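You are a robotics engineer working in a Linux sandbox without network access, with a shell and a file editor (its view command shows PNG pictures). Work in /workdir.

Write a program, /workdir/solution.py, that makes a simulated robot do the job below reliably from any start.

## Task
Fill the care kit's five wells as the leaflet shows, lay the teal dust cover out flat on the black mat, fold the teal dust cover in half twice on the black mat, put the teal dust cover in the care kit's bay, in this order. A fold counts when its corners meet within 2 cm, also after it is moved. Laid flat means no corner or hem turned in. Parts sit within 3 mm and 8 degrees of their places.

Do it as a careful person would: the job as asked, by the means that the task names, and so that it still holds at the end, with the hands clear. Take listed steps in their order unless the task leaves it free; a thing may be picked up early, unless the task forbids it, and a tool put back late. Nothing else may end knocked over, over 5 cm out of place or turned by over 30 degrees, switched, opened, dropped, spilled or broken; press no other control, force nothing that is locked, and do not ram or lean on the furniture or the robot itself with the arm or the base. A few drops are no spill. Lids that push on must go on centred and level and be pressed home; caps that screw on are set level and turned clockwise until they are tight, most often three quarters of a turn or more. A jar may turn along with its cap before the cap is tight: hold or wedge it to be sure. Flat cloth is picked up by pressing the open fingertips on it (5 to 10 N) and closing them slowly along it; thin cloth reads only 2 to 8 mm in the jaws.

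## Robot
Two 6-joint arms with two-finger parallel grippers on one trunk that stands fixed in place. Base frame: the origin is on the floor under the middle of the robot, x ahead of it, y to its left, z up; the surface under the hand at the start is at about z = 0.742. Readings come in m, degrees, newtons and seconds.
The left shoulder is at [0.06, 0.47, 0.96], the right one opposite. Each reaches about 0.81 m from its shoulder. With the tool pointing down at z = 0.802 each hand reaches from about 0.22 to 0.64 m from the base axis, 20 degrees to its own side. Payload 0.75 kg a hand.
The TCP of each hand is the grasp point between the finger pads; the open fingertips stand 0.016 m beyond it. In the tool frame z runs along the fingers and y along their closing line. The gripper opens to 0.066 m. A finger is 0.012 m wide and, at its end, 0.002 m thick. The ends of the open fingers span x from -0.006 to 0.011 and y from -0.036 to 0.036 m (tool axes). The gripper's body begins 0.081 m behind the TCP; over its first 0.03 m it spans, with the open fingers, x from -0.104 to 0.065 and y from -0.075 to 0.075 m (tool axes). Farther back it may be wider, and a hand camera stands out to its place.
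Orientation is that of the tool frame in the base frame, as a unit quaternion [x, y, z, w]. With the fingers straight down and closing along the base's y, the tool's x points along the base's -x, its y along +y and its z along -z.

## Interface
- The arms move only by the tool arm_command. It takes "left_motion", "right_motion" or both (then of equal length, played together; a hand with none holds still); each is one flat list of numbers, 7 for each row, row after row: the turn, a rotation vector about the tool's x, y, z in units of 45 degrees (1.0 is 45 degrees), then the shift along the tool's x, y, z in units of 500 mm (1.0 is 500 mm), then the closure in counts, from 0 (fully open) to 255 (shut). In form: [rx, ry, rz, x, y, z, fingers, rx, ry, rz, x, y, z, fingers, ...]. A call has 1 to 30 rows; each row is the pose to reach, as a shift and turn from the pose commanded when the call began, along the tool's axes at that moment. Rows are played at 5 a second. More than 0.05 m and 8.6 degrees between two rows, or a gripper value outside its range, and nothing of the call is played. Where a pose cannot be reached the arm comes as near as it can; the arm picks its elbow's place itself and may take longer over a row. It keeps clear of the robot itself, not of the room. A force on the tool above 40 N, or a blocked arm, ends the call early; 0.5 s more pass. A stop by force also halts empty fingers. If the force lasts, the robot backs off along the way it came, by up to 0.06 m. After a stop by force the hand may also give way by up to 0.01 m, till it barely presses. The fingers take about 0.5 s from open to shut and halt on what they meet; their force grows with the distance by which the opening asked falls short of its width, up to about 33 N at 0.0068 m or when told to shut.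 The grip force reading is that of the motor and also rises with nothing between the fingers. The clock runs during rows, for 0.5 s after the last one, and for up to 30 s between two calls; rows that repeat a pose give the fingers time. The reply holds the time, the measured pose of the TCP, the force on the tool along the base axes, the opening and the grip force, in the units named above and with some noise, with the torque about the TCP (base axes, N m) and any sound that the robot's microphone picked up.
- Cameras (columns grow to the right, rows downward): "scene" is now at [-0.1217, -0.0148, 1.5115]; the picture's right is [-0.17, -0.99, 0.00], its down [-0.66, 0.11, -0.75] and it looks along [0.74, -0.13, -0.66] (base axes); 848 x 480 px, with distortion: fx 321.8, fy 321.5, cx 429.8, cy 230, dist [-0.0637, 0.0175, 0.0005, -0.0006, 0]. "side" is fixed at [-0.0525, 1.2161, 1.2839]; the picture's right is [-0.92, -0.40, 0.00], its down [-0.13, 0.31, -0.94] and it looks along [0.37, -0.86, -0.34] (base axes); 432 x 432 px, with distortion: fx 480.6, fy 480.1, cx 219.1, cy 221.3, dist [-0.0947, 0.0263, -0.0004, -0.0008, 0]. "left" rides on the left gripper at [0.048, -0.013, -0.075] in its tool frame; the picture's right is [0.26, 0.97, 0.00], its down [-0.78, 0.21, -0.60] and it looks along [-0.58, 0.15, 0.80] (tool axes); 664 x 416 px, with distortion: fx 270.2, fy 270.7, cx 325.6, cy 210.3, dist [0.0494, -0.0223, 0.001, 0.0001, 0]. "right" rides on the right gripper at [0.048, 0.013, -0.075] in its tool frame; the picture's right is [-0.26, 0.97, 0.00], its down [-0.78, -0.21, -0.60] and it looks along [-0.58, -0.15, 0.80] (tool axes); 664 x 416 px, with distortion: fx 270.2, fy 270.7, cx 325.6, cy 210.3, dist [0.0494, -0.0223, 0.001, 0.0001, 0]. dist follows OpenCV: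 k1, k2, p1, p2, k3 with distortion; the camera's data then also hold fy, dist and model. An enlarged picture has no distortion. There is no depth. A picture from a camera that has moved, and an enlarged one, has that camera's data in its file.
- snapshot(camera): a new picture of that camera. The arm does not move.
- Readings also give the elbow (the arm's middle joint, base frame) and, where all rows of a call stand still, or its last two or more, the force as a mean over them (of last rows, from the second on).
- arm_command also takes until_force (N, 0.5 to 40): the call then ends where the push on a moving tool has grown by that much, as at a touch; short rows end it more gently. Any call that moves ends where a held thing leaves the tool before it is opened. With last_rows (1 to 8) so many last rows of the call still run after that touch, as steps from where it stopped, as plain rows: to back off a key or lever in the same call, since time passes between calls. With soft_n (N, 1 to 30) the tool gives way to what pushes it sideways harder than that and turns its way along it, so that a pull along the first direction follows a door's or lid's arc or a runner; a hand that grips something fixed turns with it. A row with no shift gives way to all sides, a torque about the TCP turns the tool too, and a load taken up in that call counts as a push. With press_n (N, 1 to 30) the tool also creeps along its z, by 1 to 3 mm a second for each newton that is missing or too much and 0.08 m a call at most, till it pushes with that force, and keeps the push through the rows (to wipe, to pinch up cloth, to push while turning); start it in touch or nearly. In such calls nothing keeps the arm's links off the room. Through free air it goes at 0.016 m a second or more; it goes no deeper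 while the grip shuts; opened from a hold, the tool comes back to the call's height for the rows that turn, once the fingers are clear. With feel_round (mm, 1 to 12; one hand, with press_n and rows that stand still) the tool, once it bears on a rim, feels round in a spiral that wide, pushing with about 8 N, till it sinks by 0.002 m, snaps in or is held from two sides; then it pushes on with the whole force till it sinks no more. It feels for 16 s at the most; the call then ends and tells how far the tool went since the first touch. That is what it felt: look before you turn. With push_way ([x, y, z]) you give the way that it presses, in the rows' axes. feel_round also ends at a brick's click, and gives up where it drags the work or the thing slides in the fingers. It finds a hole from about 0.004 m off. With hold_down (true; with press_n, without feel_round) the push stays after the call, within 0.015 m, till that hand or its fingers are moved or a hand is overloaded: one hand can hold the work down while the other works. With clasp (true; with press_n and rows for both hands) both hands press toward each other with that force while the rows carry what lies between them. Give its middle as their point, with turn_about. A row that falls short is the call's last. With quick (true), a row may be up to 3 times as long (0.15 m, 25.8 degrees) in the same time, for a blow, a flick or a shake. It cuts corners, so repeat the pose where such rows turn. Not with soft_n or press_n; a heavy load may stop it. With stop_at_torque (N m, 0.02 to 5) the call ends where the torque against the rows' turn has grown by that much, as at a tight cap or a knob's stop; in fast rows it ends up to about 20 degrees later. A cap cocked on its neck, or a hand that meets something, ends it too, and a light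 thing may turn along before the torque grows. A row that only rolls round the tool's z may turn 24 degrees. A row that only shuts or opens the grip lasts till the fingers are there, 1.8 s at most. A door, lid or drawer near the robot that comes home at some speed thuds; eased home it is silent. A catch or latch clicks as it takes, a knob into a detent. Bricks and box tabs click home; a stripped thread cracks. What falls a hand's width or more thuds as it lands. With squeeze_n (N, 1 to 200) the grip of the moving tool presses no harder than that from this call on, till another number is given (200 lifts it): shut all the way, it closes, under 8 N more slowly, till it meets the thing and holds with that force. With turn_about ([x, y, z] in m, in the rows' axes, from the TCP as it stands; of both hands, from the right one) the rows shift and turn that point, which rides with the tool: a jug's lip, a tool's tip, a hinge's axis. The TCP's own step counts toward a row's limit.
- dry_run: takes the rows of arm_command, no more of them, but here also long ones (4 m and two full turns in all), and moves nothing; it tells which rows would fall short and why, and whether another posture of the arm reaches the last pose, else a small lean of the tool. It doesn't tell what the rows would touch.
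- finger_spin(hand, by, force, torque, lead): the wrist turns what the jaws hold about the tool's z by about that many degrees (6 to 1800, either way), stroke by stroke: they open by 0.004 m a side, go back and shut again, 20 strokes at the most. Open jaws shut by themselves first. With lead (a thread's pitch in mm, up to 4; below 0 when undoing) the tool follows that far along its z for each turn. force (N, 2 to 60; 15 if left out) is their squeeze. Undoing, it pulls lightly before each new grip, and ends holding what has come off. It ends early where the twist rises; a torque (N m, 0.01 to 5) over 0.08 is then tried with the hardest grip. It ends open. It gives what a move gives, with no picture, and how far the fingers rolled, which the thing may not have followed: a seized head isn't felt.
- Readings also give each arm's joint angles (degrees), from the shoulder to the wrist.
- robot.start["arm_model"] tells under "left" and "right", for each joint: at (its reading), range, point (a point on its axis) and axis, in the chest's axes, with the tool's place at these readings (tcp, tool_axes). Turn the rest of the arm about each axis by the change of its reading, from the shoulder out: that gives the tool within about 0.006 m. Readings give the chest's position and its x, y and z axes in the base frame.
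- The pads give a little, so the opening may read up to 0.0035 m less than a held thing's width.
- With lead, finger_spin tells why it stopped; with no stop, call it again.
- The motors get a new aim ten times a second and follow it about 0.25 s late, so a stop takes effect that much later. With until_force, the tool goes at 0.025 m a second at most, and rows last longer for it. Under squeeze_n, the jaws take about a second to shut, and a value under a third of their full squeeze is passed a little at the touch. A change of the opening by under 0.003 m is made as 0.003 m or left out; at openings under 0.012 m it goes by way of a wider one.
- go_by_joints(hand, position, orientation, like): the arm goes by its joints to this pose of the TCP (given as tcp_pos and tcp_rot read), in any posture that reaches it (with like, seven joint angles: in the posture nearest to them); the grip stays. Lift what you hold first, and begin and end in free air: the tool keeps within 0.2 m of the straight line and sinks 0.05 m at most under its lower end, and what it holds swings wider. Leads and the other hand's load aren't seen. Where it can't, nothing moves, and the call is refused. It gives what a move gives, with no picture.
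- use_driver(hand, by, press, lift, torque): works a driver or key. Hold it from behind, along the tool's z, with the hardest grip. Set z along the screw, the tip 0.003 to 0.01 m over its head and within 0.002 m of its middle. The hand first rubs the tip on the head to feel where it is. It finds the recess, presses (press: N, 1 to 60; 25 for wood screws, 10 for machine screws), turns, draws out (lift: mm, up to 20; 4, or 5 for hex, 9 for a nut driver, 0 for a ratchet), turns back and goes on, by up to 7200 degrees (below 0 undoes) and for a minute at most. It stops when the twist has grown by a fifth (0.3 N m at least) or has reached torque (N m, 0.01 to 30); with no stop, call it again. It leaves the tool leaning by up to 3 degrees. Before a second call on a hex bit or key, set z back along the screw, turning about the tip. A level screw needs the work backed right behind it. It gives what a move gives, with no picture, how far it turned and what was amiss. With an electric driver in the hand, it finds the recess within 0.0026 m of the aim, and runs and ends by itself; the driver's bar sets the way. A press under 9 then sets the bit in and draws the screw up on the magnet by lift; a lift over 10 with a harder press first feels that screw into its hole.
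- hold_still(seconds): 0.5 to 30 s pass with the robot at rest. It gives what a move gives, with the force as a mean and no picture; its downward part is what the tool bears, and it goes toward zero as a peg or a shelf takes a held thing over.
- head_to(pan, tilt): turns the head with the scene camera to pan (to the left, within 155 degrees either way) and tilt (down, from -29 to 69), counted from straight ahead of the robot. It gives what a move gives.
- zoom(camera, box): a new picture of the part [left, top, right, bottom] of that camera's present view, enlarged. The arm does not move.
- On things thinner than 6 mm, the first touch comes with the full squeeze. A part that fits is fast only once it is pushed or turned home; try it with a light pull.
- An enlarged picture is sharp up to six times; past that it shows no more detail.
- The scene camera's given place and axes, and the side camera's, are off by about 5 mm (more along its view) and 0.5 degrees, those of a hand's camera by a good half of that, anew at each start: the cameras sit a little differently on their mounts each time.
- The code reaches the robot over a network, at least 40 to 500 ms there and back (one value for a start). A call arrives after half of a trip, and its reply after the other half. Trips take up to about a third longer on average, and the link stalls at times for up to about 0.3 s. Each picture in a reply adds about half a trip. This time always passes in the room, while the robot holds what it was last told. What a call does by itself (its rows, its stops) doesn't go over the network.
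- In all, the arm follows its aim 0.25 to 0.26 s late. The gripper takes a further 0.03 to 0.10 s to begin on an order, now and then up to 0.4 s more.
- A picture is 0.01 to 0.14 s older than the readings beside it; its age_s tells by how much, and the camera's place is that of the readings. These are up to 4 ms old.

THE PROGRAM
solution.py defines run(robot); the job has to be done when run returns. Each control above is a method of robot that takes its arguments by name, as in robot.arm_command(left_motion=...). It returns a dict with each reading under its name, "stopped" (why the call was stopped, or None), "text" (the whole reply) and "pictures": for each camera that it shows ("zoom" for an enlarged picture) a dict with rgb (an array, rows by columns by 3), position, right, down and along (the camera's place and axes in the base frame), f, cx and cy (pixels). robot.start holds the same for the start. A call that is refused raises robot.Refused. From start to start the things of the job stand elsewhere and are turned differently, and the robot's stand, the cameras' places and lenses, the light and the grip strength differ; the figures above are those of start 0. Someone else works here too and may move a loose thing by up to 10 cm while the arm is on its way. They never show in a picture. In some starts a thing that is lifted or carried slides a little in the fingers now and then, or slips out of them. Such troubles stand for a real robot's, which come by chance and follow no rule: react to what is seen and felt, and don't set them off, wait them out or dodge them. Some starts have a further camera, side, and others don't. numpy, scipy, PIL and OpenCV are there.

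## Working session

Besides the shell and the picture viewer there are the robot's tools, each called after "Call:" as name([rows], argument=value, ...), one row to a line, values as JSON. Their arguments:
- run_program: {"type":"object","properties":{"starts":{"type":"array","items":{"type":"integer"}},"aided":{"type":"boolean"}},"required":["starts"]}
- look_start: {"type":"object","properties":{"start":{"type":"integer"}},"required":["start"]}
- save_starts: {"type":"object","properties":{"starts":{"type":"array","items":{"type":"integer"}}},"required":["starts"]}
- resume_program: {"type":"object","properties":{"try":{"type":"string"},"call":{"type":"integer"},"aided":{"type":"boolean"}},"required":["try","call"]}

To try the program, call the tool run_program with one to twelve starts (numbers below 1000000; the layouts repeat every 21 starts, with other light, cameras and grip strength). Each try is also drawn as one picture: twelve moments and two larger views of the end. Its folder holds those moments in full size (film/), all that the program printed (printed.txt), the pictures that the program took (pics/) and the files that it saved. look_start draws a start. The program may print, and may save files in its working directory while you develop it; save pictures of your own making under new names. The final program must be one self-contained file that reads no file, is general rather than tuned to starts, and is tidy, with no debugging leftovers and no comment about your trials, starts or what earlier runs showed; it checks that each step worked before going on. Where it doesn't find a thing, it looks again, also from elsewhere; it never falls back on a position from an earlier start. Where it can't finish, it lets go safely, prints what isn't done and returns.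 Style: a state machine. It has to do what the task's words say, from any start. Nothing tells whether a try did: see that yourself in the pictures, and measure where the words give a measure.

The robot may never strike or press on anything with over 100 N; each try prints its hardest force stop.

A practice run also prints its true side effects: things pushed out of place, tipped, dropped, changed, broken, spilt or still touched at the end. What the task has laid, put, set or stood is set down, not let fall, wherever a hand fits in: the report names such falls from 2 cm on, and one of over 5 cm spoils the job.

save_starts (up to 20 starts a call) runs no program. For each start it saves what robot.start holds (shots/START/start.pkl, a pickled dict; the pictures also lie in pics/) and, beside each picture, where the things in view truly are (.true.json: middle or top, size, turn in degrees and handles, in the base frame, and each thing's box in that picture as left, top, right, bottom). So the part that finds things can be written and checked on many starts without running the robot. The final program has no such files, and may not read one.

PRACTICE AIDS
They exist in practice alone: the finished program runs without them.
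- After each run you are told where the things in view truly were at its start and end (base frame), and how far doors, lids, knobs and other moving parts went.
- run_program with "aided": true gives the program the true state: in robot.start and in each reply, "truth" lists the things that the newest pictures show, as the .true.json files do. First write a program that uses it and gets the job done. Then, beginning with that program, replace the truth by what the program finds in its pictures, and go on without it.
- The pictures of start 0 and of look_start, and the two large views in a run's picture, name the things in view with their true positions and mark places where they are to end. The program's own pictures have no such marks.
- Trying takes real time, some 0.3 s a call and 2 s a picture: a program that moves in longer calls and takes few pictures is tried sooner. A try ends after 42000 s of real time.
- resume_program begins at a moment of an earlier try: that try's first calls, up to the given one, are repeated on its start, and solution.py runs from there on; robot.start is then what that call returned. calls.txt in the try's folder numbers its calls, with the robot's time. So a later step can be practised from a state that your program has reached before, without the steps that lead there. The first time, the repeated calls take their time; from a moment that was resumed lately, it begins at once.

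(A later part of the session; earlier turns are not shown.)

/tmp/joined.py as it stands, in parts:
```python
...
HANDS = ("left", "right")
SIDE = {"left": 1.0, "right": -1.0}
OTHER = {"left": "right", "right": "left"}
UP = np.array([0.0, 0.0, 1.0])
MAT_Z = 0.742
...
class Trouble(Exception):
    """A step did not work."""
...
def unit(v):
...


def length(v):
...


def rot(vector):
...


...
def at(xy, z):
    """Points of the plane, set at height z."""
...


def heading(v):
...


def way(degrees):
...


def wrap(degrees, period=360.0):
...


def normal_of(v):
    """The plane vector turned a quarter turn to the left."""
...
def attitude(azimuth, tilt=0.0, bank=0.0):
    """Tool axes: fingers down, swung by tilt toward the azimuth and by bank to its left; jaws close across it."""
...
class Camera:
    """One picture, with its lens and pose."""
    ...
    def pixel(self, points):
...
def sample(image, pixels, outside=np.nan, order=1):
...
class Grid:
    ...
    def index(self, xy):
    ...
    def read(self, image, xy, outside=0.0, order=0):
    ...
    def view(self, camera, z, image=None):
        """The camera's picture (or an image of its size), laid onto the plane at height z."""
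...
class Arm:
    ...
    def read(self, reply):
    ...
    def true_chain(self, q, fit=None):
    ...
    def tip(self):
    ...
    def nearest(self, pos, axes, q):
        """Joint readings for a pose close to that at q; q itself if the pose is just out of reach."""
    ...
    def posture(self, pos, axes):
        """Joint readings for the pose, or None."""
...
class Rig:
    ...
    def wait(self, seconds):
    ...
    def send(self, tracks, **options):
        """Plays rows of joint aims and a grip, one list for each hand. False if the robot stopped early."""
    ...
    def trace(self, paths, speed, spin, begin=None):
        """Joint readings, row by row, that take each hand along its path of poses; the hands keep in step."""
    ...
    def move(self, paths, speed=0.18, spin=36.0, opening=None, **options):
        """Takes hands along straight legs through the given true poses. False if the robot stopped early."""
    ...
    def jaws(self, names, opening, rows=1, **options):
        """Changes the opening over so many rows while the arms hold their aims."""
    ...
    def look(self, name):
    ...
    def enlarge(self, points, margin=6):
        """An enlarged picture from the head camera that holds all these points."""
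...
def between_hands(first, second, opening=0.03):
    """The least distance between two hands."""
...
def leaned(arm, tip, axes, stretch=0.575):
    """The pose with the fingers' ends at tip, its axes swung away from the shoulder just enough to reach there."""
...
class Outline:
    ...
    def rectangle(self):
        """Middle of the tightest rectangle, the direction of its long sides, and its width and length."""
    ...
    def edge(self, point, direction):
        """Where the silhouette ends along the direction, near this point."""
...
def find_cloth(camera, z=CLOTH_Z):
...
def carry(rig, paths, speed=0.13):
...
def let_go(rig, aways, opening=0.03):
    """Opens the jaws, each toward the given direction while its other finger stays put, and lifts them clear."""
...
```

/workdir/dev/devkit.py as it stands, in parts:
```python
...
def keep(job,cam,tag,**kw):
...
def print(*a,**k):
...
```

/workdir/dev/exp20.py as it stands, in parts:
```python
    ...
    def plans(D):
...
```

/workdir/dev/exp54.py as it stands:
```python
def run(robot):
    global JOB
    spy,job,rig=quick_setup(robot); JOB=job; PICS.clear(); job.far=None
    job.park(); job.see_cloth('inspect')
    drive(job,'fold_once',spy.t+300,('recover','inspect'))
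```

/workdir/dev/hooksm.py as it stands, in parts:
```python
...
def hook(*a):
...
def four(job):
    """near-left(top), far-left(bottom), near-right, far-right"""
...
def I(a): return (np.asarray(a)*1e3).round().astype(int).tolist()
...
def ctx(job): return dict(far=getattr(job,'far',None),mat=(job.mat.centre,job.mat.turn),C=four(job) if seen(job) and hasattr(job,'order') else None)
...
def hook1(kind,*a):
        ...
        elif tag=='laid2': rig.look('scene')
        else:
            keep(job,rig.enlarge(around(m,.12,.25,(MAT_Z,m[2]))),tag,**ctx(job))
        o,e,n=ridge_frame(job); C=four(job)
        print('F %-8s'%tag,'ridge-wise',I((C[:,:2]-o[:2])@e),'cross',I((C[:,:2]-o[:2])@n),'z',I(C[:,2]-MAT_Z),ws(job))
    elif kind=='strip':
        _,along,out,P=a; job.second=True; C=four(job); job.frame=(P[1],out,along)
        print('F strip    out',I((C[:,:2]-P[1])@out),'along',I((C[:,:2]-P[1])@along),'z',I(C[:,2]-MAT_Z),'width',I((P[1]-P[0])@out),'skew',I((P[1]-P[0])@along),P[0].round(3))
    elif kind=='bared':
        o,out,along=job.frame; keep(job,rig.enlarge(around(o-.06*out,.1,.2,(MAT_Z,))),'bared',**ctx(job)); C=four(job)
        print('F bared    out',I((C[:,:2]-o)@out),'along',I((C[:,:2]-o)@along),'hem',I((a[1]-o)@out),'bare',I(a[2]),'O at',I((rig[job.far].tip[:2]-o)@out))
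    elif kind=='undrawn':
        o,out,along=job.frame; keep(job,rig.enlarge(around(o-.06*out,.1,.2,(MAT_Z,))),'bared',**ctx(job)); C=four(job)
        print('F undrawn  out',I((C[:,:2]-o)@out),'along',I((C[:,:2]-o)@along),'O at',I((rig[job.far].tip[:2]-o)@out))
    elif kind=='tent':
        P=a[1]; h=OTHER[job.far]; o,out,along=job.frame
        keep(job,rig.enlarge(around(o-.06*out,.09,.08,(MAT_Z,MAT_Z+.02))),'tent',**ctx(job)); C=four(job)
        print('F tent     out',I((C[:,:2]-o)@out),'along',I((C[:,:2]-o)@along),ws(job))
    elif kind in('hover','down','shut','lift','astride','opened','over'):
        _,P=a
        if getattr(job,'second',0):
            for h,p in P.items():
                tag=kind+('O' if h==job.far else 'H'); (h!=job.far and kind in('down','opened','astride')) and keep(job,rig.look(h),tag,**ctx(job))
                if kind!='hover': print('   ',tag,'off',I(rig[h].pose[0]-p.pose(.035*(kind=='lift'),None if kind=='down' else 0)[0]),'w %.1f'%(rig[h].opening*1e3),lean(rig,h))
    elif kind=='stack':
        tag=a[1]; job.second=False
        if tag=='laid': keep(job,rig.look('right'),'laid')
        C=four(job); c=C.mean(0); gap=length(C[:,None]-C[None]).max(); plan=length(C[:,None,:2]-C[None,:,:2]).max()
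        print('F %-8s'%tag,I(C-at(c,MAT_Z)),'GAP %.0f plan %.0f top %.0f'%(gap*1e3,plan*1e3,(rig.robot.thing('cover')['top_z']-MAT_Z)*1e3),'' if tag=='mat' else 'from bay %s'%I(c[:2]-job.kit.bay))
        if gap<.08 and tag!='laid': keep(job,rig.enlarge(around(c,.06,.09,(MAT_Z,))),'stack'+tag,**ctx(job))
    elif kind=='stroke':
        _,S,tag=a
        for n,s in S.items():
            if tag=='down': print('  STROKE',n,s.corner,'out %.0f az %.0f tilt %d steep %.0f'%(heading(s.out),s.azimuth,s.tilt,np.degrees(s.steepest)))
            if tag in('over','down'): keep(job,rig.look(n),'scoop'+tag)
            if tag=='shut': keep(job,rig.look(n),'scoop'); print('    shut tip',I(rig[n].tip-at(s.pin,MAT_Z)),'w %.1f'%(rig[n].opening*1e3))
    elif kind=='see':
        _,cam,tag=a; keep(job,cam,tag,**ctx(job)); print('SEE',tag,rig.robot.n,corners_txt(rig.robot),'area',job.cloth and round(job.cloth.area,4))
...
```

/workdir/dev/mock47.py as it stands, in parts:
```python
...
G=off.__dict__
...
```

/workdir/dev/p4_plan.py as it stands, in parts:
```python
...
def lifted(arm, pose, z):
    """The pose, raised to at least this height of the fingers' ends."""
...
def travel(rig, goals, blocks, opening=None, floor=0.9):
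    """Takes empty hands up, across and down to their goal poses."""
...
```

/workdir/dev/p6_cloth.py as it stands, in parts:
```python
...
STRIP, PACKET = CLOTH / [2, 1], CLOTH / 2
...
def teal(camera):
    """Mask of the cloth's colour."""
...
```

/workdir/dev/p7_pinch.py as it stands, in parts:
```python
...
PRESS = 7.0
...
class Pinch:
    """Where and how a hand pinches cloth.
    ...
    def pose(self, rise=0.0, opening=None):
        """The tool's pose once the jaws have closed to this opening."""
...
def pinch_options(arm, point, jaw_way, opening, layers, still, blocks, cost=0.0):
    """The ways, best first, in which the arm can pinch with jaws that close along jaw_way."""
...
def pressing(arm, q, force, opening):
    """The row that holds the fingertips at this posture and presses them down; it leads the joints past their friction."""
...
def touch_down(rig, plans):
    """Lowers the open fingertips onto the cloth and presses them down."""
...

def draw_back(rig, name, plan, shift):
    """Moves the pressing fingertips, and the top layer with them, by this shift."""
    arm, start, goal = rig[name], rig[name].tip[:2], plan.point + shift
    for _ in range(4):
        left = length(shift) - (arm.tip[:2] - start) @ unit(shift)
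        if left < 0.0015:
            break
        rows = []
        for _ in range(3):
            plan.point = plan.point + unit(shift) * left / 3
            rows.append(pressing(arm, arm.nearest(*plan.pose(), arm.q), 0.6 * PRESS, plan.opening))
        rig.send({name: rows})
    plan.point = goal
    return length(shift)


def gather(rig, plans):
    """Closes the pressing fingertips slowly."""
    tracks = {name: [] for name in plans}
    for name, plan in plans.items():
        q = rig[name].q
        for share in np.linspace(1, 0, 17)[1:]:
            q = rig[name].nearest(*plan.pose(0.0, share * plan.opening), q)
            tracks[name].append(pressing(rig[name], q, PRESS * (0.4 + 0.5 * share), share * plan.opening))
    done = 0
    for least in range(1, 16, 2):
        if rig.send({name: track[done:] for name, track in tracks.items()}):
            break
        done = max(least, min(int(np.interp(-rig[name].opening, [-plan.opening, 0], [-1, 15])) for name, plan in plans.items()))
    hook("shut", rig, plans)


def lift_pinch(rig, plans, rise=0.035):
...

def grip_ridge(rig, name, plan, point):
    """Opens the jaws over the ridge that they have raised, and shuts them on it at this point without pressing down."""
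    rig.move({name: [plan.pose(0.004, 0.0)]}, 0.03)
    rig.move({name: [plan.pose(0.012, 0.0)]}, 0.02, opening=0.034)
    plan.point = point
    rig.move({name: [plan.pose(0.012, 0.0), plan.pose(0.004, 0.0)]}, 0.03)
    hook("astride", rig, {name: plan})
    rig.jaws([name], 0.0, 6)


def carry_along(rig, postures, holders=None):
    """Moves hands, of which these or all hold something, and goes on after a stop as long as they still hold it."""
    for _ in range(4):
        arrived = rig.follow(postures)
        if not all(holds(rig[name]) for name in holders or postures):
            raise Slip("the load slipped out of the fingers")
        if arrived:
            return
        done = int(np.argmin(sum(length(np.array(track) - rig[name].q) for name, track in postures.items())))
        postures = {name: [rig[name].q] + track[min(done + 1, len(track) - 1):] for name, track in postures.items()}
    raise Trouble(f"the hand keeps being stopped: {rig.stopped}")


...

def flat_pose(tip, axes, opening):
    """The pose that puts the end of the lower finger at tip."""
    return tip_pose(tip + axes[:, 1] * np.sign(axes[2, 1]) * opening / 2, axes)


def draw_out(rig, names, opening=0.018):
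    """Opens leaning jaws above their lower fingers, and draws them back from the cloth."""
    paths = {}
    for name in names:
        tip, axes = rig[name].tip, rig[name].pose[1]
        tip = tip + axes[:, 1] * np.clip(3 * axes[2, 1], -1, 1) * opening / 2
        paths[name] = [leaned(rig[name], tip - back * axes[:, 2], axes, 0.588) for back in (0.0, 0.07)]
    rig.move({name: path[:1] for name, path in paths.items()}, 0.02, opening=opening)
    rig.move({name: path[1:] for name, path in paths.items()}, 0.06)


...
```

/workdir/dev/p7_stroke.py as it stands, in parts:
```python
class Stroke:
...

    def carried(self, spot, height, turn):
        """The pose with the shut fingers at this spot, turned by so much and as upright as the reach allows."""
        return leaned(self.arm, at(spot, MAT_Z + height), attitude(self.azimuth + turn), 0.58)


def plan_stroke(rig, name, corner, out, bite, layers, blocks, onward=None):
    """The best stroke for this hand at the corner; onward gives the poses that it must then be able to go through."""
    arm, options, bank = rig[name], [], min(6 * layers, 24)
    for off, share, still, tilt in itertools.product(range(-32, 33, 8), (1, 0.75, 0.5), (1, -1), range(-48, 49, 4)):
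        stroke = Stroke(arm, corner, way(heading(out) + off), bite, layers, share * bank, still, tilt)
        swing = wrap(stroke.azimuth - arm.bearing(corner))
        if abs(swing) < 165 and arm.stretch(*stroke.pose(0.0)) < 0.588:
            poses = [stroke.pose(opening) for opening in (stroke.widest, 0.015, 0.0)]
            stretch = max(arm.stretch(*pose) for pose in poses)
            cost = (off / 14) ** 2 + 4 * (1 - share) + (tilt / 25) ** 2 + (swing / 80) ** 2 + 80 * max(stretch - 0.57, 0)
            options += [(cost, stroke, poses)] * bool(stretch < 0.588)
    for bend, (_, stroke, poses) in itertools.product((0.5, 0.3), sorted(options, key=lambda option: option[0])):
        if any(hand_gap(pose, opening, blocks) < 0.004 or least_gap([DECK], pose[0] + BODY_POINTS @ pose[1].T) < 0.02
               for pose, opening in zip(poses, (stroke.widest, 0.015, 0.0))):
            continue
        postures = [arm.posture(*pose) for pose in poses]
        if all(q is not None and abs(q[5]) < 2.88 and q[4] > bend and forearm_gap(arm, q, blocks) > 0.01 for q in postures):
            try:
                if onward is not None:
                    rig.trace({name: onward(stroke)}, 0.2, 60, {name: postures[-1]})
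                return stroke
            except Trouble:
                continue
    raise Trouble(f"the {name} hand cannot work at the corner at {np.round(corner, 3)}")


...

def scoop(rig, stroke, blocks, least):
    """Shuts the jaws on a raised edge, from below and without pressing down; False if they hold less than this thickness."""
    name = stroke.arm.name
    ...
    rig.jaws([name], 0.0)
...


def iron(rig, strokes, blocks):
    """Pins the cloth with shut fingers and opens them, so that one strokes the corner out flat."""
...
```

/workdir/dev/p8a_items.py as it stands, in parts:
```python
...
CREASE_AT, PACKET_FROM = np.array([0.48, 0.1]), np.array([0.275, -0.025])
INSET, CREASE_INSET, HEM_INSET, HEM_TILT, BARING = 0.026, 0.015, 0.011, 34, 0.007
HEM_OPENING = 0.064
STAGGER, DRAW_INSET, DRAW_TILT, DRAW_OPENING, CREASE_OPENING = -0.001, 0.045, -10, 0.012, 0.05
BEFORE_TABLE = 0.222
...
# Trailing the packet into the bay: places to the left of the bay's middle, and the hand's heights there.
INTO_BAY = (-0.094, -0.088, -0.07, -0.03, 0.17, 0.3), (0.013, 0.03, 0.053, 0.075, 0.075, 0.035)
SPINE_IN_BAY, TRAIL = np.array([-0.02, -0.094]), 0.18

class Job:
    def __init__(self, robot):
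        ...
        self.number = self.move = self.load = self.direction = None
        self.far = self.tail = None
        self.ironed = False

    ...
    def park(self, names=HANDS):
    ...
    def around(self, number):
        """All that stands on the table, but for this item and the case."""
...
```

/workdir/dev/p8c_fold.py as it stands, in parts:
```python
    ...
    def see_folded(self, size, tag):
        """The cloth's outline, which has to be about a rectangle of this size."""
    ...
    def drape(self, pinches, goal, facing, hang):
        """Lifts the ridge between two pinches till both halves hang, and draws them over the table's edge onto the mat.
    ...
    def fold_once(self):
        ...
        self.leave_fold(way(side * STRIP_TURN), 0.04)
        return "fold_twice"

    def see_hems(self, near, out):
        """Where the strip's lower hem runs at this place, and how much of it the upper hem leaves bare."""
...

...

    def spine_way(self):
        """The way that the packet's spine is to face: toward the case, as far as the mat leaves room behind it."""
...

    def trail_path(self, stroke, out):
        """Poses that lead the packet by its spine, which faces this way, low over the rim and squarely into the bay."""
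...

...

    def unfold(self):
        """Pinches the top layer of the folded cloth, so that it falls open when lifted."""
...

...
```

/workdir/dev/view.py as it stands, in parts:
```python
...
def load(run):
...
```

View /workdir/pics/a.png

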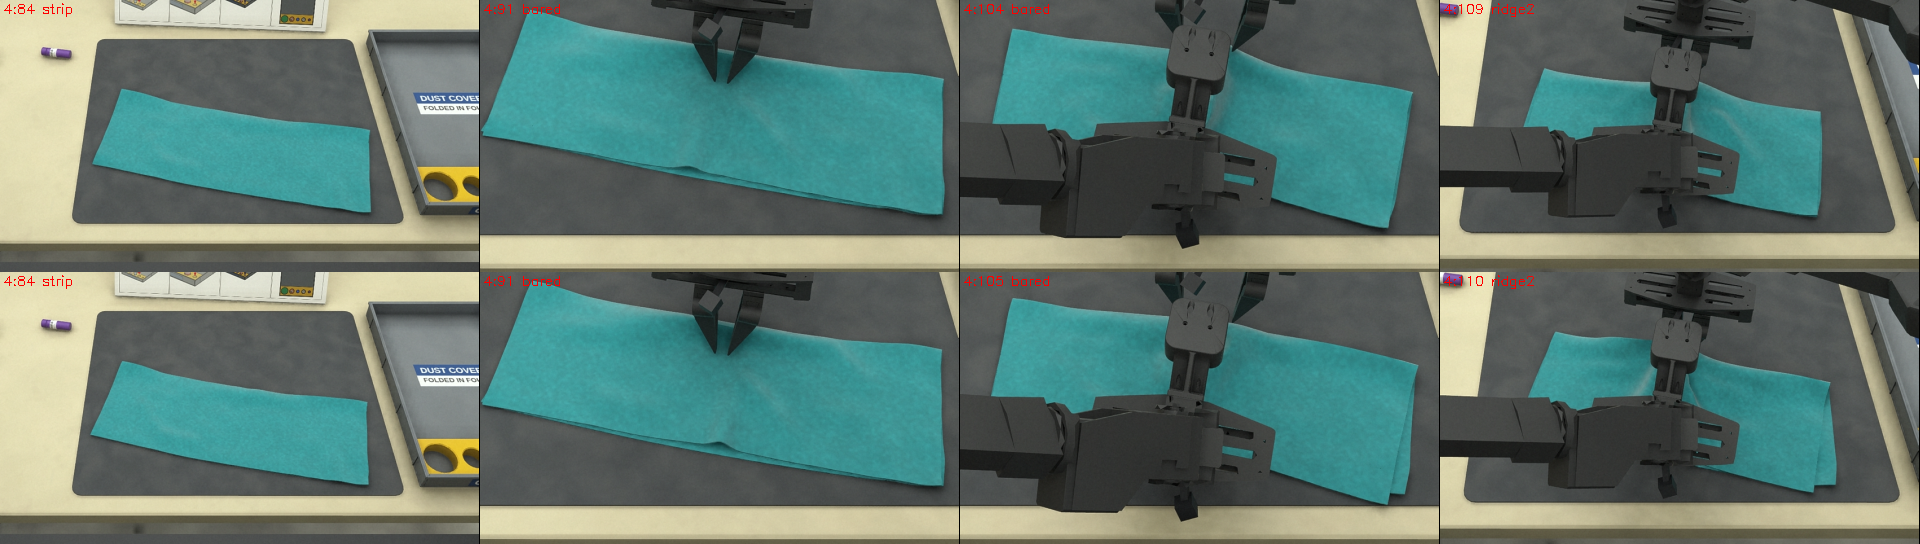

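```bash
cd /workdir/dev; cp p8c_fold.py old_p8c_V9b.txt; cat >> p6_cloth.py <<'E'


def hem_band(camera, near, out):
    """Where the lowest hem runs near this point, and how much of it the hem above leaves bare."""
    steps = np.arange(-0.04, 0.03, 0.00025)
    places = near + steps[:, None, None] * out + np.linspace(-0.016, 0.016, 17)[:, None] * normal_of(out)
    pixels = camera.pixel(at(places, MAT_Z + 0.002))
    covered = steps[sample(teal(camera).astype(np.float32), pixels, 0.0).mean(1) > 0.5]
    if len(covered) < 20:
        raise Trouble("the dust cover does not lie as it should")
    shade = np.log(sample(camera.rgb[..., 1], pixels, 0.0) + 3).mean(1)
    dips = ndimage.gaussian_filter1d(shade, 3, order=2) * (abs(covered.max() - 0.016 - steps) < 0.0125)
    hook("note", "dip", dips.max())
    return near + covered.max() * out, covered.max() - steps[dips.argmax()] if dips.max() > 0.002 else 0.0
E
cat mock47.py | head -30; cat mk.sh; cat view.py
```

```text
from mock import *
G=off.__dict__
Rig.enlarge=lambda *a:None; Rig.look=lambda *a:None; Rig.allows=lambda s,n,p: heading(s[n].true_chain(p[-1])[1][:,2])*SIDE[n]<-105
Job.see_corner=lambda self,near,*a: near+(.006*self.out+.01*self.along if a[1]=='tail' else 0); Job.see_kit=lambda s:None
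G['print']=lambda *a,**k:None
CS={0:.12,6:.12,8:.12,9:.12,13:.12,15:.12,17:.12,19:.12,1:.07,2:-.18}
def real(n):
    c=CS.get(n,-.08); m,job=make(n,c); s=m.start['pictures']['scene']; d=pickle.load(open('/workdir/dev/cache/cal_%.1f_%.1f_%.1f.pkl'%(s['f'],s['cx'],s['cy']),'rb'))
    for h in HANDS: job.rig[h].fit=d[h]
    job.mat=Mat(*d['mat']); m.held=.0035; return m,job,c
def report(m,job,k0):
    T=m.trace[k0:] or [m.q]; P=[{h:job.rig[h].true_chain(r[h])[:2] for h in HANDS} for r in T]
    g=min(hand_gap(p[h],.03,job.blocks[1:]) for p in P[::2] for h in HANDS); b=min(between_hands(*p.values(),0.) for p in P)
    return 't%.0f g%.0f b%.0f '%(m.t,g*1e3,b*1e3)+' '.join('%s str %.3f q5 %.2f ln %.0f'%(h[0],max(job.rig[h].stretch(*p[h]) for p in P),min(abs(r[h][4]) for r in T),np.degrees(np.arccos(-max(p[h][1][2,2] for p in P)))) for h in HANDS)
if __name__=='__main__':
  exec(sys.argv[2],G)
  for n in eval(sys.argv[1]):
    m,job,c=real(n); print('=====',n,c,job.mat.centre); x,y=job.mat.centre
    job.cloth=find_cloth(top_camera(rect(x-.165,x+.135,y-.215,y+.225),c)); state=sys.argv[3] if len(sys.argv)>3 else 'fold_once'
    def see(tag):
        if tag=='inspect': return job.cloth
        t,e,n=job.tail,job.along,job.out; return find_cloth(top_camera(np.array([t,t-.22*e,t-.22*e-.15*n,t-.15*n]),c))
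    job.see_cloth=see
    while state:
        try:
            k0=len(m.trace); s0=state; state=getattr(job,state)()
            if s0 not in('inspect','take_corner'): print('  ',s0,report(m,job,k0))
        except Trouble as e: print('  ',s0,'TROUBLE',e); break
        except Exception: traceback.print_exc(limit=-4); break
#!/bin/sh
cd /workdir/dev; cat p[0-8]*.py devkit.py "$@" > ../solution.py; python3 -m py_compile ../solution.py && echo built
python3 names.py
import sys,pickle,glob,re,numpy as np,cv2
def load(run):
    L=[]
    with open(f'/workdir/runs/{run}/log.pkl','rb') as f:
        while True:
            try: L.append(pickle.load(f))
            except EOFError: return L
def sheet(ims,n,w,out='a.png'):
    T=[]
    for tag,im in ims:
        h=int(w*482/848); s=min(w/im.shape[1],h/im.shape[0]); r=cv2.resize(im,None,fx=s,fy=s,interpolation=cv2.INTER_AREA); c=np.zeros((h,w,3),np.uint8); c[:r.shape[0],:r.shape[1]]=r[:h,:w]
        cv2.putText(c,tag,(3,13),0,.45,(255,0,0),1); T.append(c)
    while len(T)%n: T.append(T[0]*0)
    cv2.imwrite('/workdir/pics/'+out,np.vstack([np.hstack(T[i:i+n]) for i in range(0,len(T),n)])[...,::-1])
if __name__=='__main__':
    pat,n,w=sys.argv[1],int(sys.argv[2]),int(sys.argv[3]); ims=[]
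    for run in sys.argv[4:]:
        for e in load(run):
            if re.search(pat,e['tag']): ims.append((f"{run.split('start')[1]}:{e['n']} {e['tag']}",e.get('drawn',e['rgb'])))
    sheet(ims,n,w); print(len(ims))
```

```bash
cd /workdir/dev; cat > t3.py <<'E'
from mock47 import *
import view
D=[]
G['hook']=lambda *a:D.append(a[-1])
for run in sys.argv[1:]:
  for e in view.load(run):
    cam=Camera.__new__(Camera); cam.__dict__.update(e)
    if e['tag']=='strip':
        cl=find_cloth(cam); m,al,s=cl.rectangle(); al=al*np.sign(al[1]); o=normal_of(al); near=cl.edge(m+.07*o,o)
    elif e['tag'] in('downH','bared'): pass
    else: continue
    for off in (0,.06) if e['tag']!='downH' else (0,):
        try: p,b=hem_band(cam,near+off*al,o); print(run,e['tag'],e['n'],off,'edge %.1f bare %.1f dip %.4f'%((p-near)@o*1e3,b*1e3,D[-1]))
        except Trouble as x: print(run,e['tag'],x)
E
python3 t3.py 113_start4 114_start4 115_start4 116_start4 110_start{0,1,2,3,5,7}
```

```text
113_start4 strip 91 0 edge -0.5 bare 0.0 dip -0.0000
113_start4 strip 91 0.06 edge -0.3 bare 0.0 dip 0.0002
113_start4 bared 98 0 edge -1.5 bare 10.5 dip 0.0021
113_start4 bared 98 0.06 edge -2.0 bare 0.0 dip 0.0001
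113_start4 bared 101 0 edge -7.0 bare 5.8 dip 0.0030
113_start4 bared 101 0.06 edge -4.7 bare 7.3 dip 0.0126
113_start4 bared 104 0 edge -13.0 bare 8.3 dip 0.0039
113_start4 bared 104 0.06 edge -9.0 bare 9.5 dip 0.0137
113_start4 bared 107 0 edge -14.0 bare 12.0 dip 0.0044
113_start4 bared 107 0.06 edge -10.2 bare 12.0 dip 0.0111
113_start4 downH 110 0 edge -12.5 bare 16.5 dip 0.0062
114_start4 strip 89 0 edge -0.7 bare 0.0 dip -0.0000
114_start4 strip 89 0.06 edge -0.5 bare 0.0 dip 0.0000
114_start4 bared 97 0 edge -1.7 bare 6.8 dip 0.0080
114_start4 bared 97 0.06 edge -2.2 bare 4.8 dip 0.0143
114_start4 bared 103 0 edge -1.7 bare 8.0 dip 0.0079
114_start4 bared 103 0.06 edge -2.2 bare 5.8 dip 0.0144
114_start4 downH 106 0 edge 0.3 bare 13.8 dip 0.0118
114_start4 bared the dust cover does not lie as it should
114_start4 bared the dust cover does not lie as it should
115_start4 strip 84 0 edge -0.5 bare 0.0 dip -0.0000
115_start4 strip 84 0.06 edge 0.0 bare 0.0 dip 0.0001
115_start4 bared 91 0 edge -2.5 bare 8.0 dip 0.0082
115_start4 bared 91 0.06 edge -3.0 bare 4.3 dip 0.0121
115_start4 downH 94 0 edge -1.2 bare 14.3 dip 0.0077
115_start4 bared the dust cover does not lie as it should
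115_start4 bared the dust cover does not lie as it should
116_start4 strip 84 0 edge -0.5 bare 0.0 dip -0.0000
116_start4 strip 84 0.06 edge 0.0 bare 0.0 dip -0.0000
116_start4 bared 91 0 edge -1.2 bare 8.0 dip 0.0061
116_start4 bared 91 0.06 edge -1.7 bare 5.3 dip 0.0134
116_start4 downH 94 0 edge 0.5 bare 11.5 dip 0.0100
116_start4 bared the dust cover does not lie as it should
116_start4 bared the dust cover does not lie as it should
110_start0 strip 89 0 edge 0.3 bare 22.5 dip 0.0133
110_start0 strip 89 0.06 edge -4.0 bare 19.5 dip 0.0130
110_start0 downH 95 0 edge 0.0 bare 26.3 dip 0.0145
110_start1 strip 164 0 edge -0.7 bare 11.8 dip 0.0069
110_start1 strip 164 0.06 edge -1.5 bare 14.5 dip 0.0048
110_start1 downH 170 0 edge -1.0 bare 17.5 dip 0.0092
110_start2 strip 101 0 edge -0.2 bare 0.0 dip -0.0000
110_start2 strip 101 0.06 edge 1.0 bare 0.0 dip 0.0000
110_start2 downH 107 0 edge 1.5 bare 0.0 dip 0.0000
110_start3 strip 91 0 edge -0.7 bare 23.8 dip 0.0086
110_start3 strip 91 0.06 edge -0.2 bare 25.5 dip 0.0074
110_start3 downH 97 0 edge 1.5 bare 27.0 dip 0.0149
110_start5 strip 137 0 edge -0.2 bare 0.0 dip 0.0001
110_start5 strip 137 0.06 edge -0.7 bare 0.0 dip 0.0001
110_start5 downH 143 0 edge 2.0 bare 0.0 dip 0.0001
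110_start7 strip 99 0 edge 0.0 bare 0.0 dip 0.0001
110_start7 strip 99 0.06 edge -3.0 bare 27.8 dip 0.0063
110_start7 downH 105 0 edge 0.5 bare 0.0 dip 0.0000
```

```bash
cd /workdir/dev; python3 - <<'E'
import re
s=open('p6_cloth.py').read()
s=s.replace('''    hook("note", "dip", dips.max())\n''','').replace("dips.max() > 0.002 else","dips.max() > 0.0012 else")
open('p6_cloth.py','w').write(s)
s=open('p7_pinch.py').read()
a=s.index('def draw_back'); b=s.index('def gather')
s=s[:a]+'''def draw_back(rig, plans, shifts):
    """Moves the pressing fingertips, and the top layer with them, by these shifts."""
    starts = {name: rig[name].tip[:2] for name in shifts}
    for _ in range(4):
        tracks = {}
        for name, shift in shifts.items():
            arm, plan = rig[name], plans[name]
            left = length(shift) - (arm.tip[:2] - starts[name]) @ unit(shift)
            for _ in range(3 if left > 0.001 else 0):
                plan.point = plan.point + unit(shift) * left / 3
                tracks.setdefault(name, []).append(pressing(arm, arm.nearest(*plan.pose(), arm.q), 0.6 * PRESS, plan.opening))
        if not tracks:
            return
        rig.send(tracks)


'''+s[b:]
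a=s.index('def grip_ridge'); b=s.index('def carry_along')
s=s[:a]+s[b:]
a=s.index('def flat_pose'); b=s.index('def draw_out')
s=s[:a]+s[b:]
open('p7_pinch.py','w').write(s)

s=open('p8c_fold.py').read()
s=s.replace('''        return "fold_twice"

    def see_hems''','''        return "bare_hem"

    def see_hems''')
a=s.index('    def see_hems'); b=s.index('    def spine_way')
s=s[:a]+'''    def see_strip(self):
        """The middles of the strip's closed edge and of its hems, and the way from the former to the latter."""
        cloth = self.see_folded(STRIP, "strip")
        middle, along, sides = cloth.rectangle()
        along = along * np.sign(along[1])
        out, points = normal_of(along), []
        for sign in (-1, 1):
            ends = [cloth.edge(middle + 0.04 * sign * out + end * sides[1] / 2 * along, end * along) for end in (-1, 1)]
            points.append(cloth.edge(np.mean(ends, 0) + 0.03 * sign * out, sign * out))
        hook("strip", self, along, out, points)
        return *points, out

    def see_bare(self, hem, out, aside):
        """How much of the lower hem lies bare, so far to the left and to the right of its middle."""
        spots = {name: hem - SIDE[name] * aside * normal_of(out) for name in HANDS}
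        camera = self.rig.enlarge(at([spot + a * normal_of(out) + b * out for spot in spots.values()
                                      for a in (-0.04, 0.04) for b in (-0.05, 0.04)], MAT_Z))
        bare = {name: hem_band(camera, spot, out)[1] for name, spot in spots.items()}
        hook("bared", self, camera, bare)
        return bare

    def bare_hem(self):
        """Both hands slide the strip's upper layer toward the closed edge, till a narrow band of the lower one lies bare."""
        rig, (crease, hem, out) = self.rig, self.see_strip()
        bare, draws = self.see_bare(hem, out, 0.06), {}
        for name in HANDS:
            spot = crease + DRAW_INSET * out - SIDE[name] * DRAW_APART * normal_of(out)
            draws[name] = next(pinch_options(rig[name], spot, heading(out) + 90, DRAW_OPENING, (2, 2), 0, self.blocks), None)
        if min(bare.values()) < BARING - 0.0015 and None not in draws.values():
            travel(rig, {name: plan.pose(0.03) for name, plan in draws.items()}, self.blocks, DRAW_OPENING)
            touch_down(rig, draws)
            for _ in range(4):
                short = {name: BARING - width + 0.001 * (not width) for name, width in bare.items() if width < BARING - 0.001}
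                if short:
                    draw_back(rig, draws, {name: -(lack + 0.0005) * out for name, lack in short.items()})
                    bare = self.see_bare(hem, out, 0.06)
            rig.move({name: [lifted(rig[name], rig[name].pose, MAT_Z + 0.06)] for name in HANDS}, 0.06)
        return "fold_twice"

    def crease_middle(self, crease, out):
        """The middle of the closed edge, going by where the strip's two ends are now."""
        along, ends = normal_of(out), []
        for sign in (-1, 1):
            spot = crease + 0.04 * out + sign * 0.195 * along
            ends.append(hem_band(self.rig.enlarge(at(spot + 0.06 * np.array([[-1, -1], [-1, 1], [1, -1], [1, 1]]), MAT_Z)),
                                 spot, sign * along)[0])
        hook("note", "ends", (np.array(ends) - crease) @ along)
        return crease + along * ((np.mean(ends, 0) - crease) @ along)

    def fold_twice(self):
        """One hand pinches both hems at their middle, from the bare band; the other the closed edge opposite. Then they drape it."""
        rig, far, near, (crease, hem, out) = self.rig, self.far, OTHER[self.far], self.see_strip()
        bare = min(self.see_bare(hem, out, HEM_OPENING / 2).values())
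        if not 0.0045 < bare < 0.02:
            raise Trouble("the hems of the first fold do not lie as they should")
        hems = Pinch(hem - (bare + HEM_INSET) * out, heading(-out), HEM_TILT, HEM_OPENING, (1, 1))
        travel(rig, {near: hems.pose(0.025)}, self.blocks, hems.opening)
        hems.point = hem_band(rig.look(near), hem, out)[0] - (bare + HEM_INSET) * out
        hook("note", "hand camera", (hems.point - hem) @ out + bare + HEM_INSET)
        touch_down(rig, {near: hems})
        gather(rig, {near: hems})
        rig.jaws([near], 0.0)
        hook("undrawn", self)
        closed = Pinch(self.crease_middle(crease, out) + CREASE_INSET * out, heading(-out), 0, CREASE_OPENING, (2, 2))
        pinches = {far: closed, near: hems}
        travel(rig, {far: closed.pose(0.045)}, self.blocks, closed.opening)
        touch_down(rig, {far: closed})
        gather(rig, {far: closed})
        lift_pinch(rig, pinches)
        hook("ridge", self, "ridge2", pinches)
        toward = way(self.spine_way())
        self.drape(pinches, PACKET_FROM + [abs(toward) @ [PACKET[1], PACKET[0] / 2], 0.04 * toward[1]], self.spine_way(), 0.19)
        return "take_spine"

'''+s[b:]
open('p8c_fold.py','w').write(s)
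s=open('p8a_items.py').read()
s=s.replace("HEM_TILT, BARING = 0.026, 0.015, 0.011, 34, 0.007","HEM_TILT, BARING = 0.026, 0.015, 0.0035, 34, 0.008")
s=s.replace("STAGGER, DRAW_INSET, DRAW_TILT, DRAW_OPENING, CREASE_OPENING = -0.001, 0.045, -10, 0.012, 0.05","STAGGER, DRAW_INSET, DRAW_APART, DRAW_OPENING, CREASE_OPENING = -0.001, 0.055, 0.11, 0.03, 0.05")
open('p8a_items.py','w').write(s)
E
grep -n "^def travel" -A42 p4_plan.py; grep -n "^def between_hands" -B2 -A12 p4_plan.py; grep -n "^def leaned" -A22 p4_plan.py;  grep -n "^def lifted" -A8 p4_plan.py; cat mock52.py
```

```text
127:def travel(rig, goals, blocks, opening=None, floor=0.9):
128-    """Takes empty hands up, across and down to their goal poses."""
129-    for _ in range(3):
130-        for name in goals:
131-            arm = rig[name]
132-            if arm.adrift:
133-                tip = at(arm.tip, max(arm.tip[2], floor))
134-                rig.move({name: [leaned(arm, tip, arm.pose[1])]})
135-                rig.jump(name, arm.q)
136-        postures = route(rig, goals, blocks, (floor, floor + 0.07, floor + 0.15))
137-        if rig.follow(postures, opening):
138-            return rig.arrive(postures)
139-    raise Trouble(f"the hand was stopped on its way: {rig.stopped}")
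66-
67-
68:def between_hands(first, second, opening=0.03):
69-    """The least distance between two hands."""
70-    if length(first[0] - second[0]) > 0.55:
71-        return 0.1
72-    gaps = []
73-    for one, two in ((first, second), (second, first)):
74-        local = (one[0] + np.vstack([BODY_POINTS, finger_points(opening)]) @ one[1].T - two[0]) @ two[1]
75-        for low, high in HAND_BOXES:
76-            gaps.append(length(np.maximum(np.maximum(low - local, local - high), 0)).min())
77-    return min(min(gaps), length(first[0] - second[0]) - opening - 0.02)
78-
79-
80-def leaned(arm, tip, axes, stretch=0.575):
80:def leaned(arm, tip, axes, stretch=0.575):
81-    """The pose with the fingers' ends at tip, its axes swung away from the shoulder just enough to reach there."""
82-    pivot = at(-normal_of(way(arm.bearing(tip))), 0.0)
83-    poses = [tip_pose(tip, rot(pivot * math.radians(swing)) @ axes) for swing in range(0, 112, 2)]
84-    stretches = np.array([arm.stretch(*pose) for pose in poses])
85-    return poses[int(np.argmax(stretches <= max(stretch, stretches.min())))]
86-
87-
88-def lifted(arm, pose, z):
89-    """The pose, raised to at least this height of the fingers' ends."""
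90-    tip = pose[0] + pose[1] @ TIP
91-    return leaned(arm, at(tip, z), pose[1], max(0.585, arm.stretch(*pose))) if tip[2] < z else pose
92-
93-
94-def route(rig, goals, blocks, floors, load=None):
95-    """Postures that take hands up, across at the lowest clear one of these heights, and down to their goal poses.
96-
97-    load holds the points, in the tool's frame, of what a hand carries.
98-    """
99-    best = None
100-    for floor in floors:
101-        try:
102-            rise = rig.trace({name: [lifted(rig[name], rig[name].pose, floor)] for name in goals}, 0.2, 38)
88:def lifted(arm, pose, z):
89-    """The pose, raised to at least this height of the fingers' ends."""
90-    tip = pose[0] + pose[1] @ TIP
91-    return leaned(arm, at(tip, z), pose[1], max(0.585, arm.stretch(*pose))) if tip[2] < z else pose
92-
93-
94-def route(rig, goals, blocks, floors, load=None):
95-    """Postures that take hands up, across at the lowest clear one of these heights, and down to their goal poses.
96-
from mock47 import *
exec(sys.argv[2],G)
for n in eval(sys.argv[1]):
    m,job,c=real(n); print('=====',n,c,job.mat.centre); x,y=job.mat.centre
    job.cloth=find_cloth(top_camera(rect(x-.165,x+.135,y-.215,y+.225),c)); state='fold_once'
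    def see(tag):
        s=SIDE[job.far]
        if tag=='strip': t=G['CREASE_AT']*[1,s]; e=way(180+s*G['STRIP_TURN']); n=normal_of(e)*.22; e=e*.148
        else: t=G['PACKET_FROM']+[abs(way(job.spine_way()))@[.22,.075],.04*way(job.spine_way())[1]]; e=way(job.spine_way()+180)*.215; n=way(job.spine_way()+90)*.075; print('  packet on mat',abs(job.mat.local(np.array([t+n,t-n,t-n+e,t+n+e]))).max(0)-MAT_HALF)
        return find_cloth(top_camera(np.array([t+n,t-n,t-n+e,t+n+e]),c))
    job.see_cloth=see
    while state:
        try:
            k0=len(m.trace); s0=state; state=getattr(job,state)(); print('  ',s0,report(m,job,k0)); s0=='fold_twice' and print([round(1e3*between_hands(*[job.rig[h].true_chain(r[h])[:2] for h in HANDS],0.)) for r in m.trace[k0::4]][28:],[round(r['right'][4],2) for r in m.trace[k0::4]][28:])
        except Trouble as e: print('  ',s0,'TROUBLE',e); break
        except Exception: traceback.print_exc(limit=-4); break
```

```bash
cd /workdir/dev; python3 - <<'E'
s=open('p8c_fold.py').read()
a=s.index('    def trail_path'); b=s.index('    def unfold')
s=s[:a]+'''    def plan_handover(self):
        """The left hand's pose, leaning out of the way, and the right hand's pinch beside it at the middle of the spine."""
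        left, right = self.rig["left"], self.rig["right"]
        along = unit(left.tip - right.tip)[:2]
        plans = list(pinch_options(right, (left.tip + right.tip)[:2] / 2, heading(along) + 90, SPINE_OPENING, (4, 4), 0, self.blocks))
        for lean, plan in itertools.product(range(0, 50, 5), plans):
            pose = leaned(left, left.tip + 0.01 * UP, rot(at(normal_of(along), 0.0) * math.radians(lean)) @ left.pose[1], 0.585)
            if min(between_hands(pose, plan.pose(rise), 0.01) for rise in (0.0, 0.04)) > 0.014:
                try:
                    self.rig.trace({"right": self.trail_path(plan)}, 0.2, 60, {"right": right.posture(*plan.pose())})
                    hook("note", "handover", lean, plan.azimuth, plan.tilt)
                    return pose, plan
                except Trouble:
                    continue
        raise Trouble("the right hand cannot take the packet over")

    def grip_spine(self):
        """Lowers the right hand's jaws astride the standing spine and shuts them; False unless they hold all its layers."""
        rig, plan = self.rig, self.spine
        rig.move({"right": [plan.pose(0.0)]}, 0.04, opening=plan.opening)
        hook("spine", self, "down")
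        rig.jaws(["right"], 0.0, 6)
        rig.wait(0.5)
        hook("spine", self, "shut")
        return rig["right"].opening > FOUR_LAYERS

    def take_spine(self):
        """While the left hand keeps the spine up, the right one pinches its middle, so that it stands there; then both let go."""
        rig = self.rig
        hook("stack", self, "draped")
        pose, self.spine = self.plan_handover()
        let_go(rig, {"right": np.zeros(2)}, 0.024)
        carry(rig, {"left": [pose]}, 0.04)
        self.hover_over_spine()
        self.grip_spine()
        let_go(rig, {"left": np.zeros(2)}, 0.024)
        self.park(["left"])
        hook("stack", self, "handed")
        rig.jaws(["right"], 0.024, 5)
        rig.move({"right": [self.spine.pose(0.045)]}, 0.04)
        return "stow"

    def hover_over_spine(self):
        """Turns the right hand as its pinch on the spine needs it, well away from the left hand, and then brings it there."""
        rig, (pos, axes) = self.rig, self.spine.pose(0.04)
        aside = pos + at(0.07 * unit(pos - rig["left"].tip)[:2], 0.02), axes
        travel(rig, {"right": aside}, self.blocks, self.spine.opening, 0.83)
        rig.move({"right": [(pos, axes)]}, 0.08)

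    def trail_path(self, plan):
        """Poses that lead the packet by this pinch on its spine low over the rim and squarely into the bay."""
        end, start, out, paths = self.kit.bay + SPINE_IN_BAY, plan.point, way(self.spine_way()), []
        shares = np.linspace(0, 1, 25)[:, None]
        for swerve in np.arange(0.0, 0.13, 0.01):
            knots = start, start + 0.09 * out, end + [swerve, 0.5 * (start[1] - end[1])], end
            spots = sum(math.comb(3, k) * shares ** k * (1 - shares) ** (3 - k) * knot for k, knot in enumerate(knots))
            tail, turns = start - TRAIL * out, []
            for spot in spots:
                tail = spot - TRAIL * unit(spot - tail)
                turns.append(wrap(heading(spot - tail) - heading(out)))
            paths.append((abs(wrap(heading(out) + turns[-1] + 90)), swerve, spots, turns))
        *_, spots, turns = min(paths)
        heights = np.minimum(np.interp(spots[:, 1] - self.kit.bay[1], *INTO_BAY), 0.02 + 0.8 * length(spots - start))
        return [leaned(self.rig["right"], at(spot, MAT_Z + height),
                       rot([math.radians(BAY_LEAN) * max(0.0, 2 * share - 1), 0, 0])
                       @ attitude(plan.azimuth + turn, plan.tilt * max(0.0, 1 - 2 * share)), 0.58)
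                for spot, height, turn, share in zip(spots, heights, turns, shares[:, 0])]

    def stow(self):
        """The right hand takes the packet by its spine and trails it into the bay, so that the corners stay stacked."""
        rig = self.rig
        hook("stack", self, "mat")
        if not self.grip_spine():
            raise Trouble("the fingers do not get hold of the whole packet")
        carry(rig, {"right": self.trail_path(self.spine)}, 0.09)
        hook("stack", self, "laid")
        let_go(rig, {"right": np.array([0.0, 1.0])}, 0.02)
        self.park()
        hook("bay", self)
        hook("stack", self, "bay")
        return None

'''+s[b:]
open('p8c_fold.py','w').write(s)
s=open('p8a_items.py').read()
s=s.replace("HEM_OPENING = 0.064\n","HEM_OPENING, SPINE_OPENING, FOUR_LAYERS, BAY_LEAN = 0.064, 0.036, 0.0029, 20\n").replace("self.far = self.tail = None","self.far = self.tail = self.spine = None")
s=s.replace("(-0.094, -0.088, -0.07, -0.03, 0.17, 0.3)","(-0.09, -0.084, -0.066, -0.03, 0.17, 0.3)").replace("np.array([-0.02, -0.094])","np.array([-0.01, -0.09])")
open('p8a_items.py','w').write(s)
s=open('p7_stroke.py').read()
a=s.index('def scoop'); b=s.index('def iron'); s=s[:a]+s[b:]
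a=s.index('    def carried'); b=s.index('\ndef plan_stroke'); s=s[:a].rstrip()+'\n\n'+s[b:]
open('p7_stroke.py','w').write(s)
s=open('hooksm.py').read()
a=s.index("    elif kind=='bared'"); b=s.index("    elif kind=='undrawn'")
s=s[:a]+'''    elif kind=='bared':
        o,out,along=job.frame; keep(job,a[1],'bared',**ctx(job)); C=four(job)
        print('F bared    out',I((C[:,:2]-o)@out),'along',I((C[:,:2]-o)@along),'bare',I(list(a[2].values())))
    elif kind=='spine':
        if a[1]=='down': keep(job,rig.look('right'),'spine')
        else: print('F spine    w %.1f'%(rig['right'].opening*1e3),'tip',I(rig['right'].tip-at(job.spine.point,MAT_Z)))
'''+s[b:]
s=s.replace("if tag=='laid': keep(job,rig.look('right'),'laid')\n","if tag=='laid': keep(job,rig.look('right'),'laid')\n        if tag in('handed','mat'): m=at(job.spine.point-.09*way(job.spine_way()),MAT_Z); keep(job,rig.enlarge(around(m,.15,.15,(MAT_Z,))),tag,**ctx(job))\n")
s=s.replace("'' if tag=='mat' else","'' if tag not in('laid','bay') else").replace("if gap<.08 and tag!='laid':","if gap<.08 and tag in('mat','bay'):")
s=s.replace("print('F %-8s'%tag,I(C-at(c,MAT_Z))","e=way(job.spine_way() if tag not in('laid','bay') else -90); R=C-at(c,MAT_Z); R=np.c_[R[:,:2]@e,R[:,:2]@normal_of(e),R[:,2]]\n        print('F %-8s'%tag,I(R)")
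s=s.replace("keep(job,rig.enlarge(around(o-.06*out,.1,.2,(MAT_Z,))),'bared',**ctx(job)); C=four(job)\n        print('F undrawn","keep(job,rig.enlarge(around(o-.06*out,.1,.22,(MAT_Z,))),'undrawn',**ctx(job)); C=four(job)\n        print('F undrawn").replace(",'O at',I((rig[job.far].tip[:2]-o)@out))",")")
s=s.replace("(h!=job.far and kind in('down','opened','astride'))","(h!=job.far and kind=='down' and p.tilt==HEM_TILT and p.opening>.06)")
open('hooksm.py','w').write(s)
s=open('mock52.py').read()
s=s.replace("; s0=='fold_twice' and print([round(1e3*between_hands(*[job.rig[h].true_chain(r[h])[:2] for h in HANDS],0.)) for r in m.trace[k0::4]][28:],[round(r['right'][4],2) for r in m.trace[k0::4]][28:])","; s0=='fold_twice' and print('   leans',[(job.rig[h].pose[1][:2,2]@np.c_[way(job.spine_way()),way(job.spine_way()+90)]*57).round() for h in HANDS])")
s=s.replace("exec(sys.argv[2],G)","""exec(sys.argv[2],G)
import builtins
G['hem_band']=lambda cam,near,out:(near,.008); B=itertools.cycle([0,.008,.008]); Job.see_bare=lambda s,*a:dict.fromkeys(HANDS,next(B)); G['FOUR_LAYERS']=0
G['hook']=lambda *a: a[:2]==('note','handover') and builtins.print('  ',a[1:])""")
open('mock52.py','w').write(s)
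E
./mk.sh hooksm.py exp54.py; python3 mock52.py "[0,1,2,4]" "" | grep -v "^\["
```

```text
built
undefined []
===== 0 0.12 [0.4804 0.1259]
   fold_once t35 g35 b100 l str 0.467 q5 0.70 ln 3 r str 0.585 q5 0.96 ln 10
   bare_hem t55 g59 b70 l str 0.468 q5 0.80 ln 1 r str 0.581 q5 1.05 ln 12
   fold_twice t101 g20 b22 l str 0.583 q5 0.82 ln 24 r str 0.581 q5 0.14 ln 34
   leans [array([23., -3.]), array([ 0., 32.])]
   ('handover', 20, 52.99224667210757, 34)
   take_spine t125 g20 b0 l str 0.580 q5 0.80 ln 35 r str 0.490 q5 0.18 ln 34
   stow t141 g39 b100 l str 0.408 q5 1.55 ln 0 r str 0.579 q5 0.30 ln 34
===== 1 0.07 [0.4834 0.0737]
   fold_once t34 g70 b100 l str 0.492 q5 0.74 ln 1 r str 0.587 q5 0.98 ln 12
   bare_hem t55 g59 b69 l str 0.473 q5 0.84 ln 1 r str 0.585 q5 1.09 ln 12
   fold_twice t101 g24 b18 l str 0.584 q5 0.87 ln 24 r str 0.578 q5 0.17 ln 34
   leans [array([23., -3.]), array([-0., 32.])]
   ('handover', 20, 53.00162765544164, 34)
   take_spine t125 g33 b0 l str 0.584 q5 0.84 ln 35 r str 0.496 q5 0.21 ln 34
   stow t141 g39 b100 l str 0.412 q5 1.57 ln 0 r str 0.576 q5 0.33 ln 34
===== 2 -0.18 [ 0.4753 -0.1775]
   fold_once t35 g45 b100 l str 0.585 q5 0.61 ln 23 r str 0.453 q5 0.72 ln 4
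   bare_hem t56 g59 b69 l str 0.584 q5 1.06 ln 23 r str 0.471 q5 0.81 ln 1
   fold_twice t102 g24 b17 l str 0.583 q5 0.55 ln 34 r str 0.581 q5 1.06 ln 7
   leans [array([ -0., -32.]), array([-0.,  0.])]
   ('handover', 5, 84.73512605908263, 40)
   take_spine t133 g30 b21 l str 0.567 q5 0.87 ln 39 r str 0.585 q5 0.69 ln 40
   stow t153 g30 b100 l str 0.411 q5 1.52 ln 0 r str 0.560 q5 0.69 ln 40
===== 4 -0.08 [ 0.4824 -0.0839]
   fold_once t34 g55 b100 l str 0.586 q5 0.95 ln 10 r str 0.485 q5 0.70 ln 3
   bare_hem t55 g59 b70 l str 0.585 q5 1.05 ln 12 r str 0.467 q5 0.80 ln 1
   fold_twice t101 g24 b8 l str 0.585 q5 0.66 ln 36 r str 0.582 q5 1.05 ln 6
   leans [array([  3., -33.]), array([-0.,  0.])]
   ('handover', 0, 75.35086292967819, 40)
   take_spine t133 g30 b14 l str 0.581 q5 1.01 ln 37 r str 0.575 q5 0.52 ln 40
   stow t152 g30 b100 l str 0.409 q5 1.55 ln 0 r str 0.559 q5 0.52 ln 40
```

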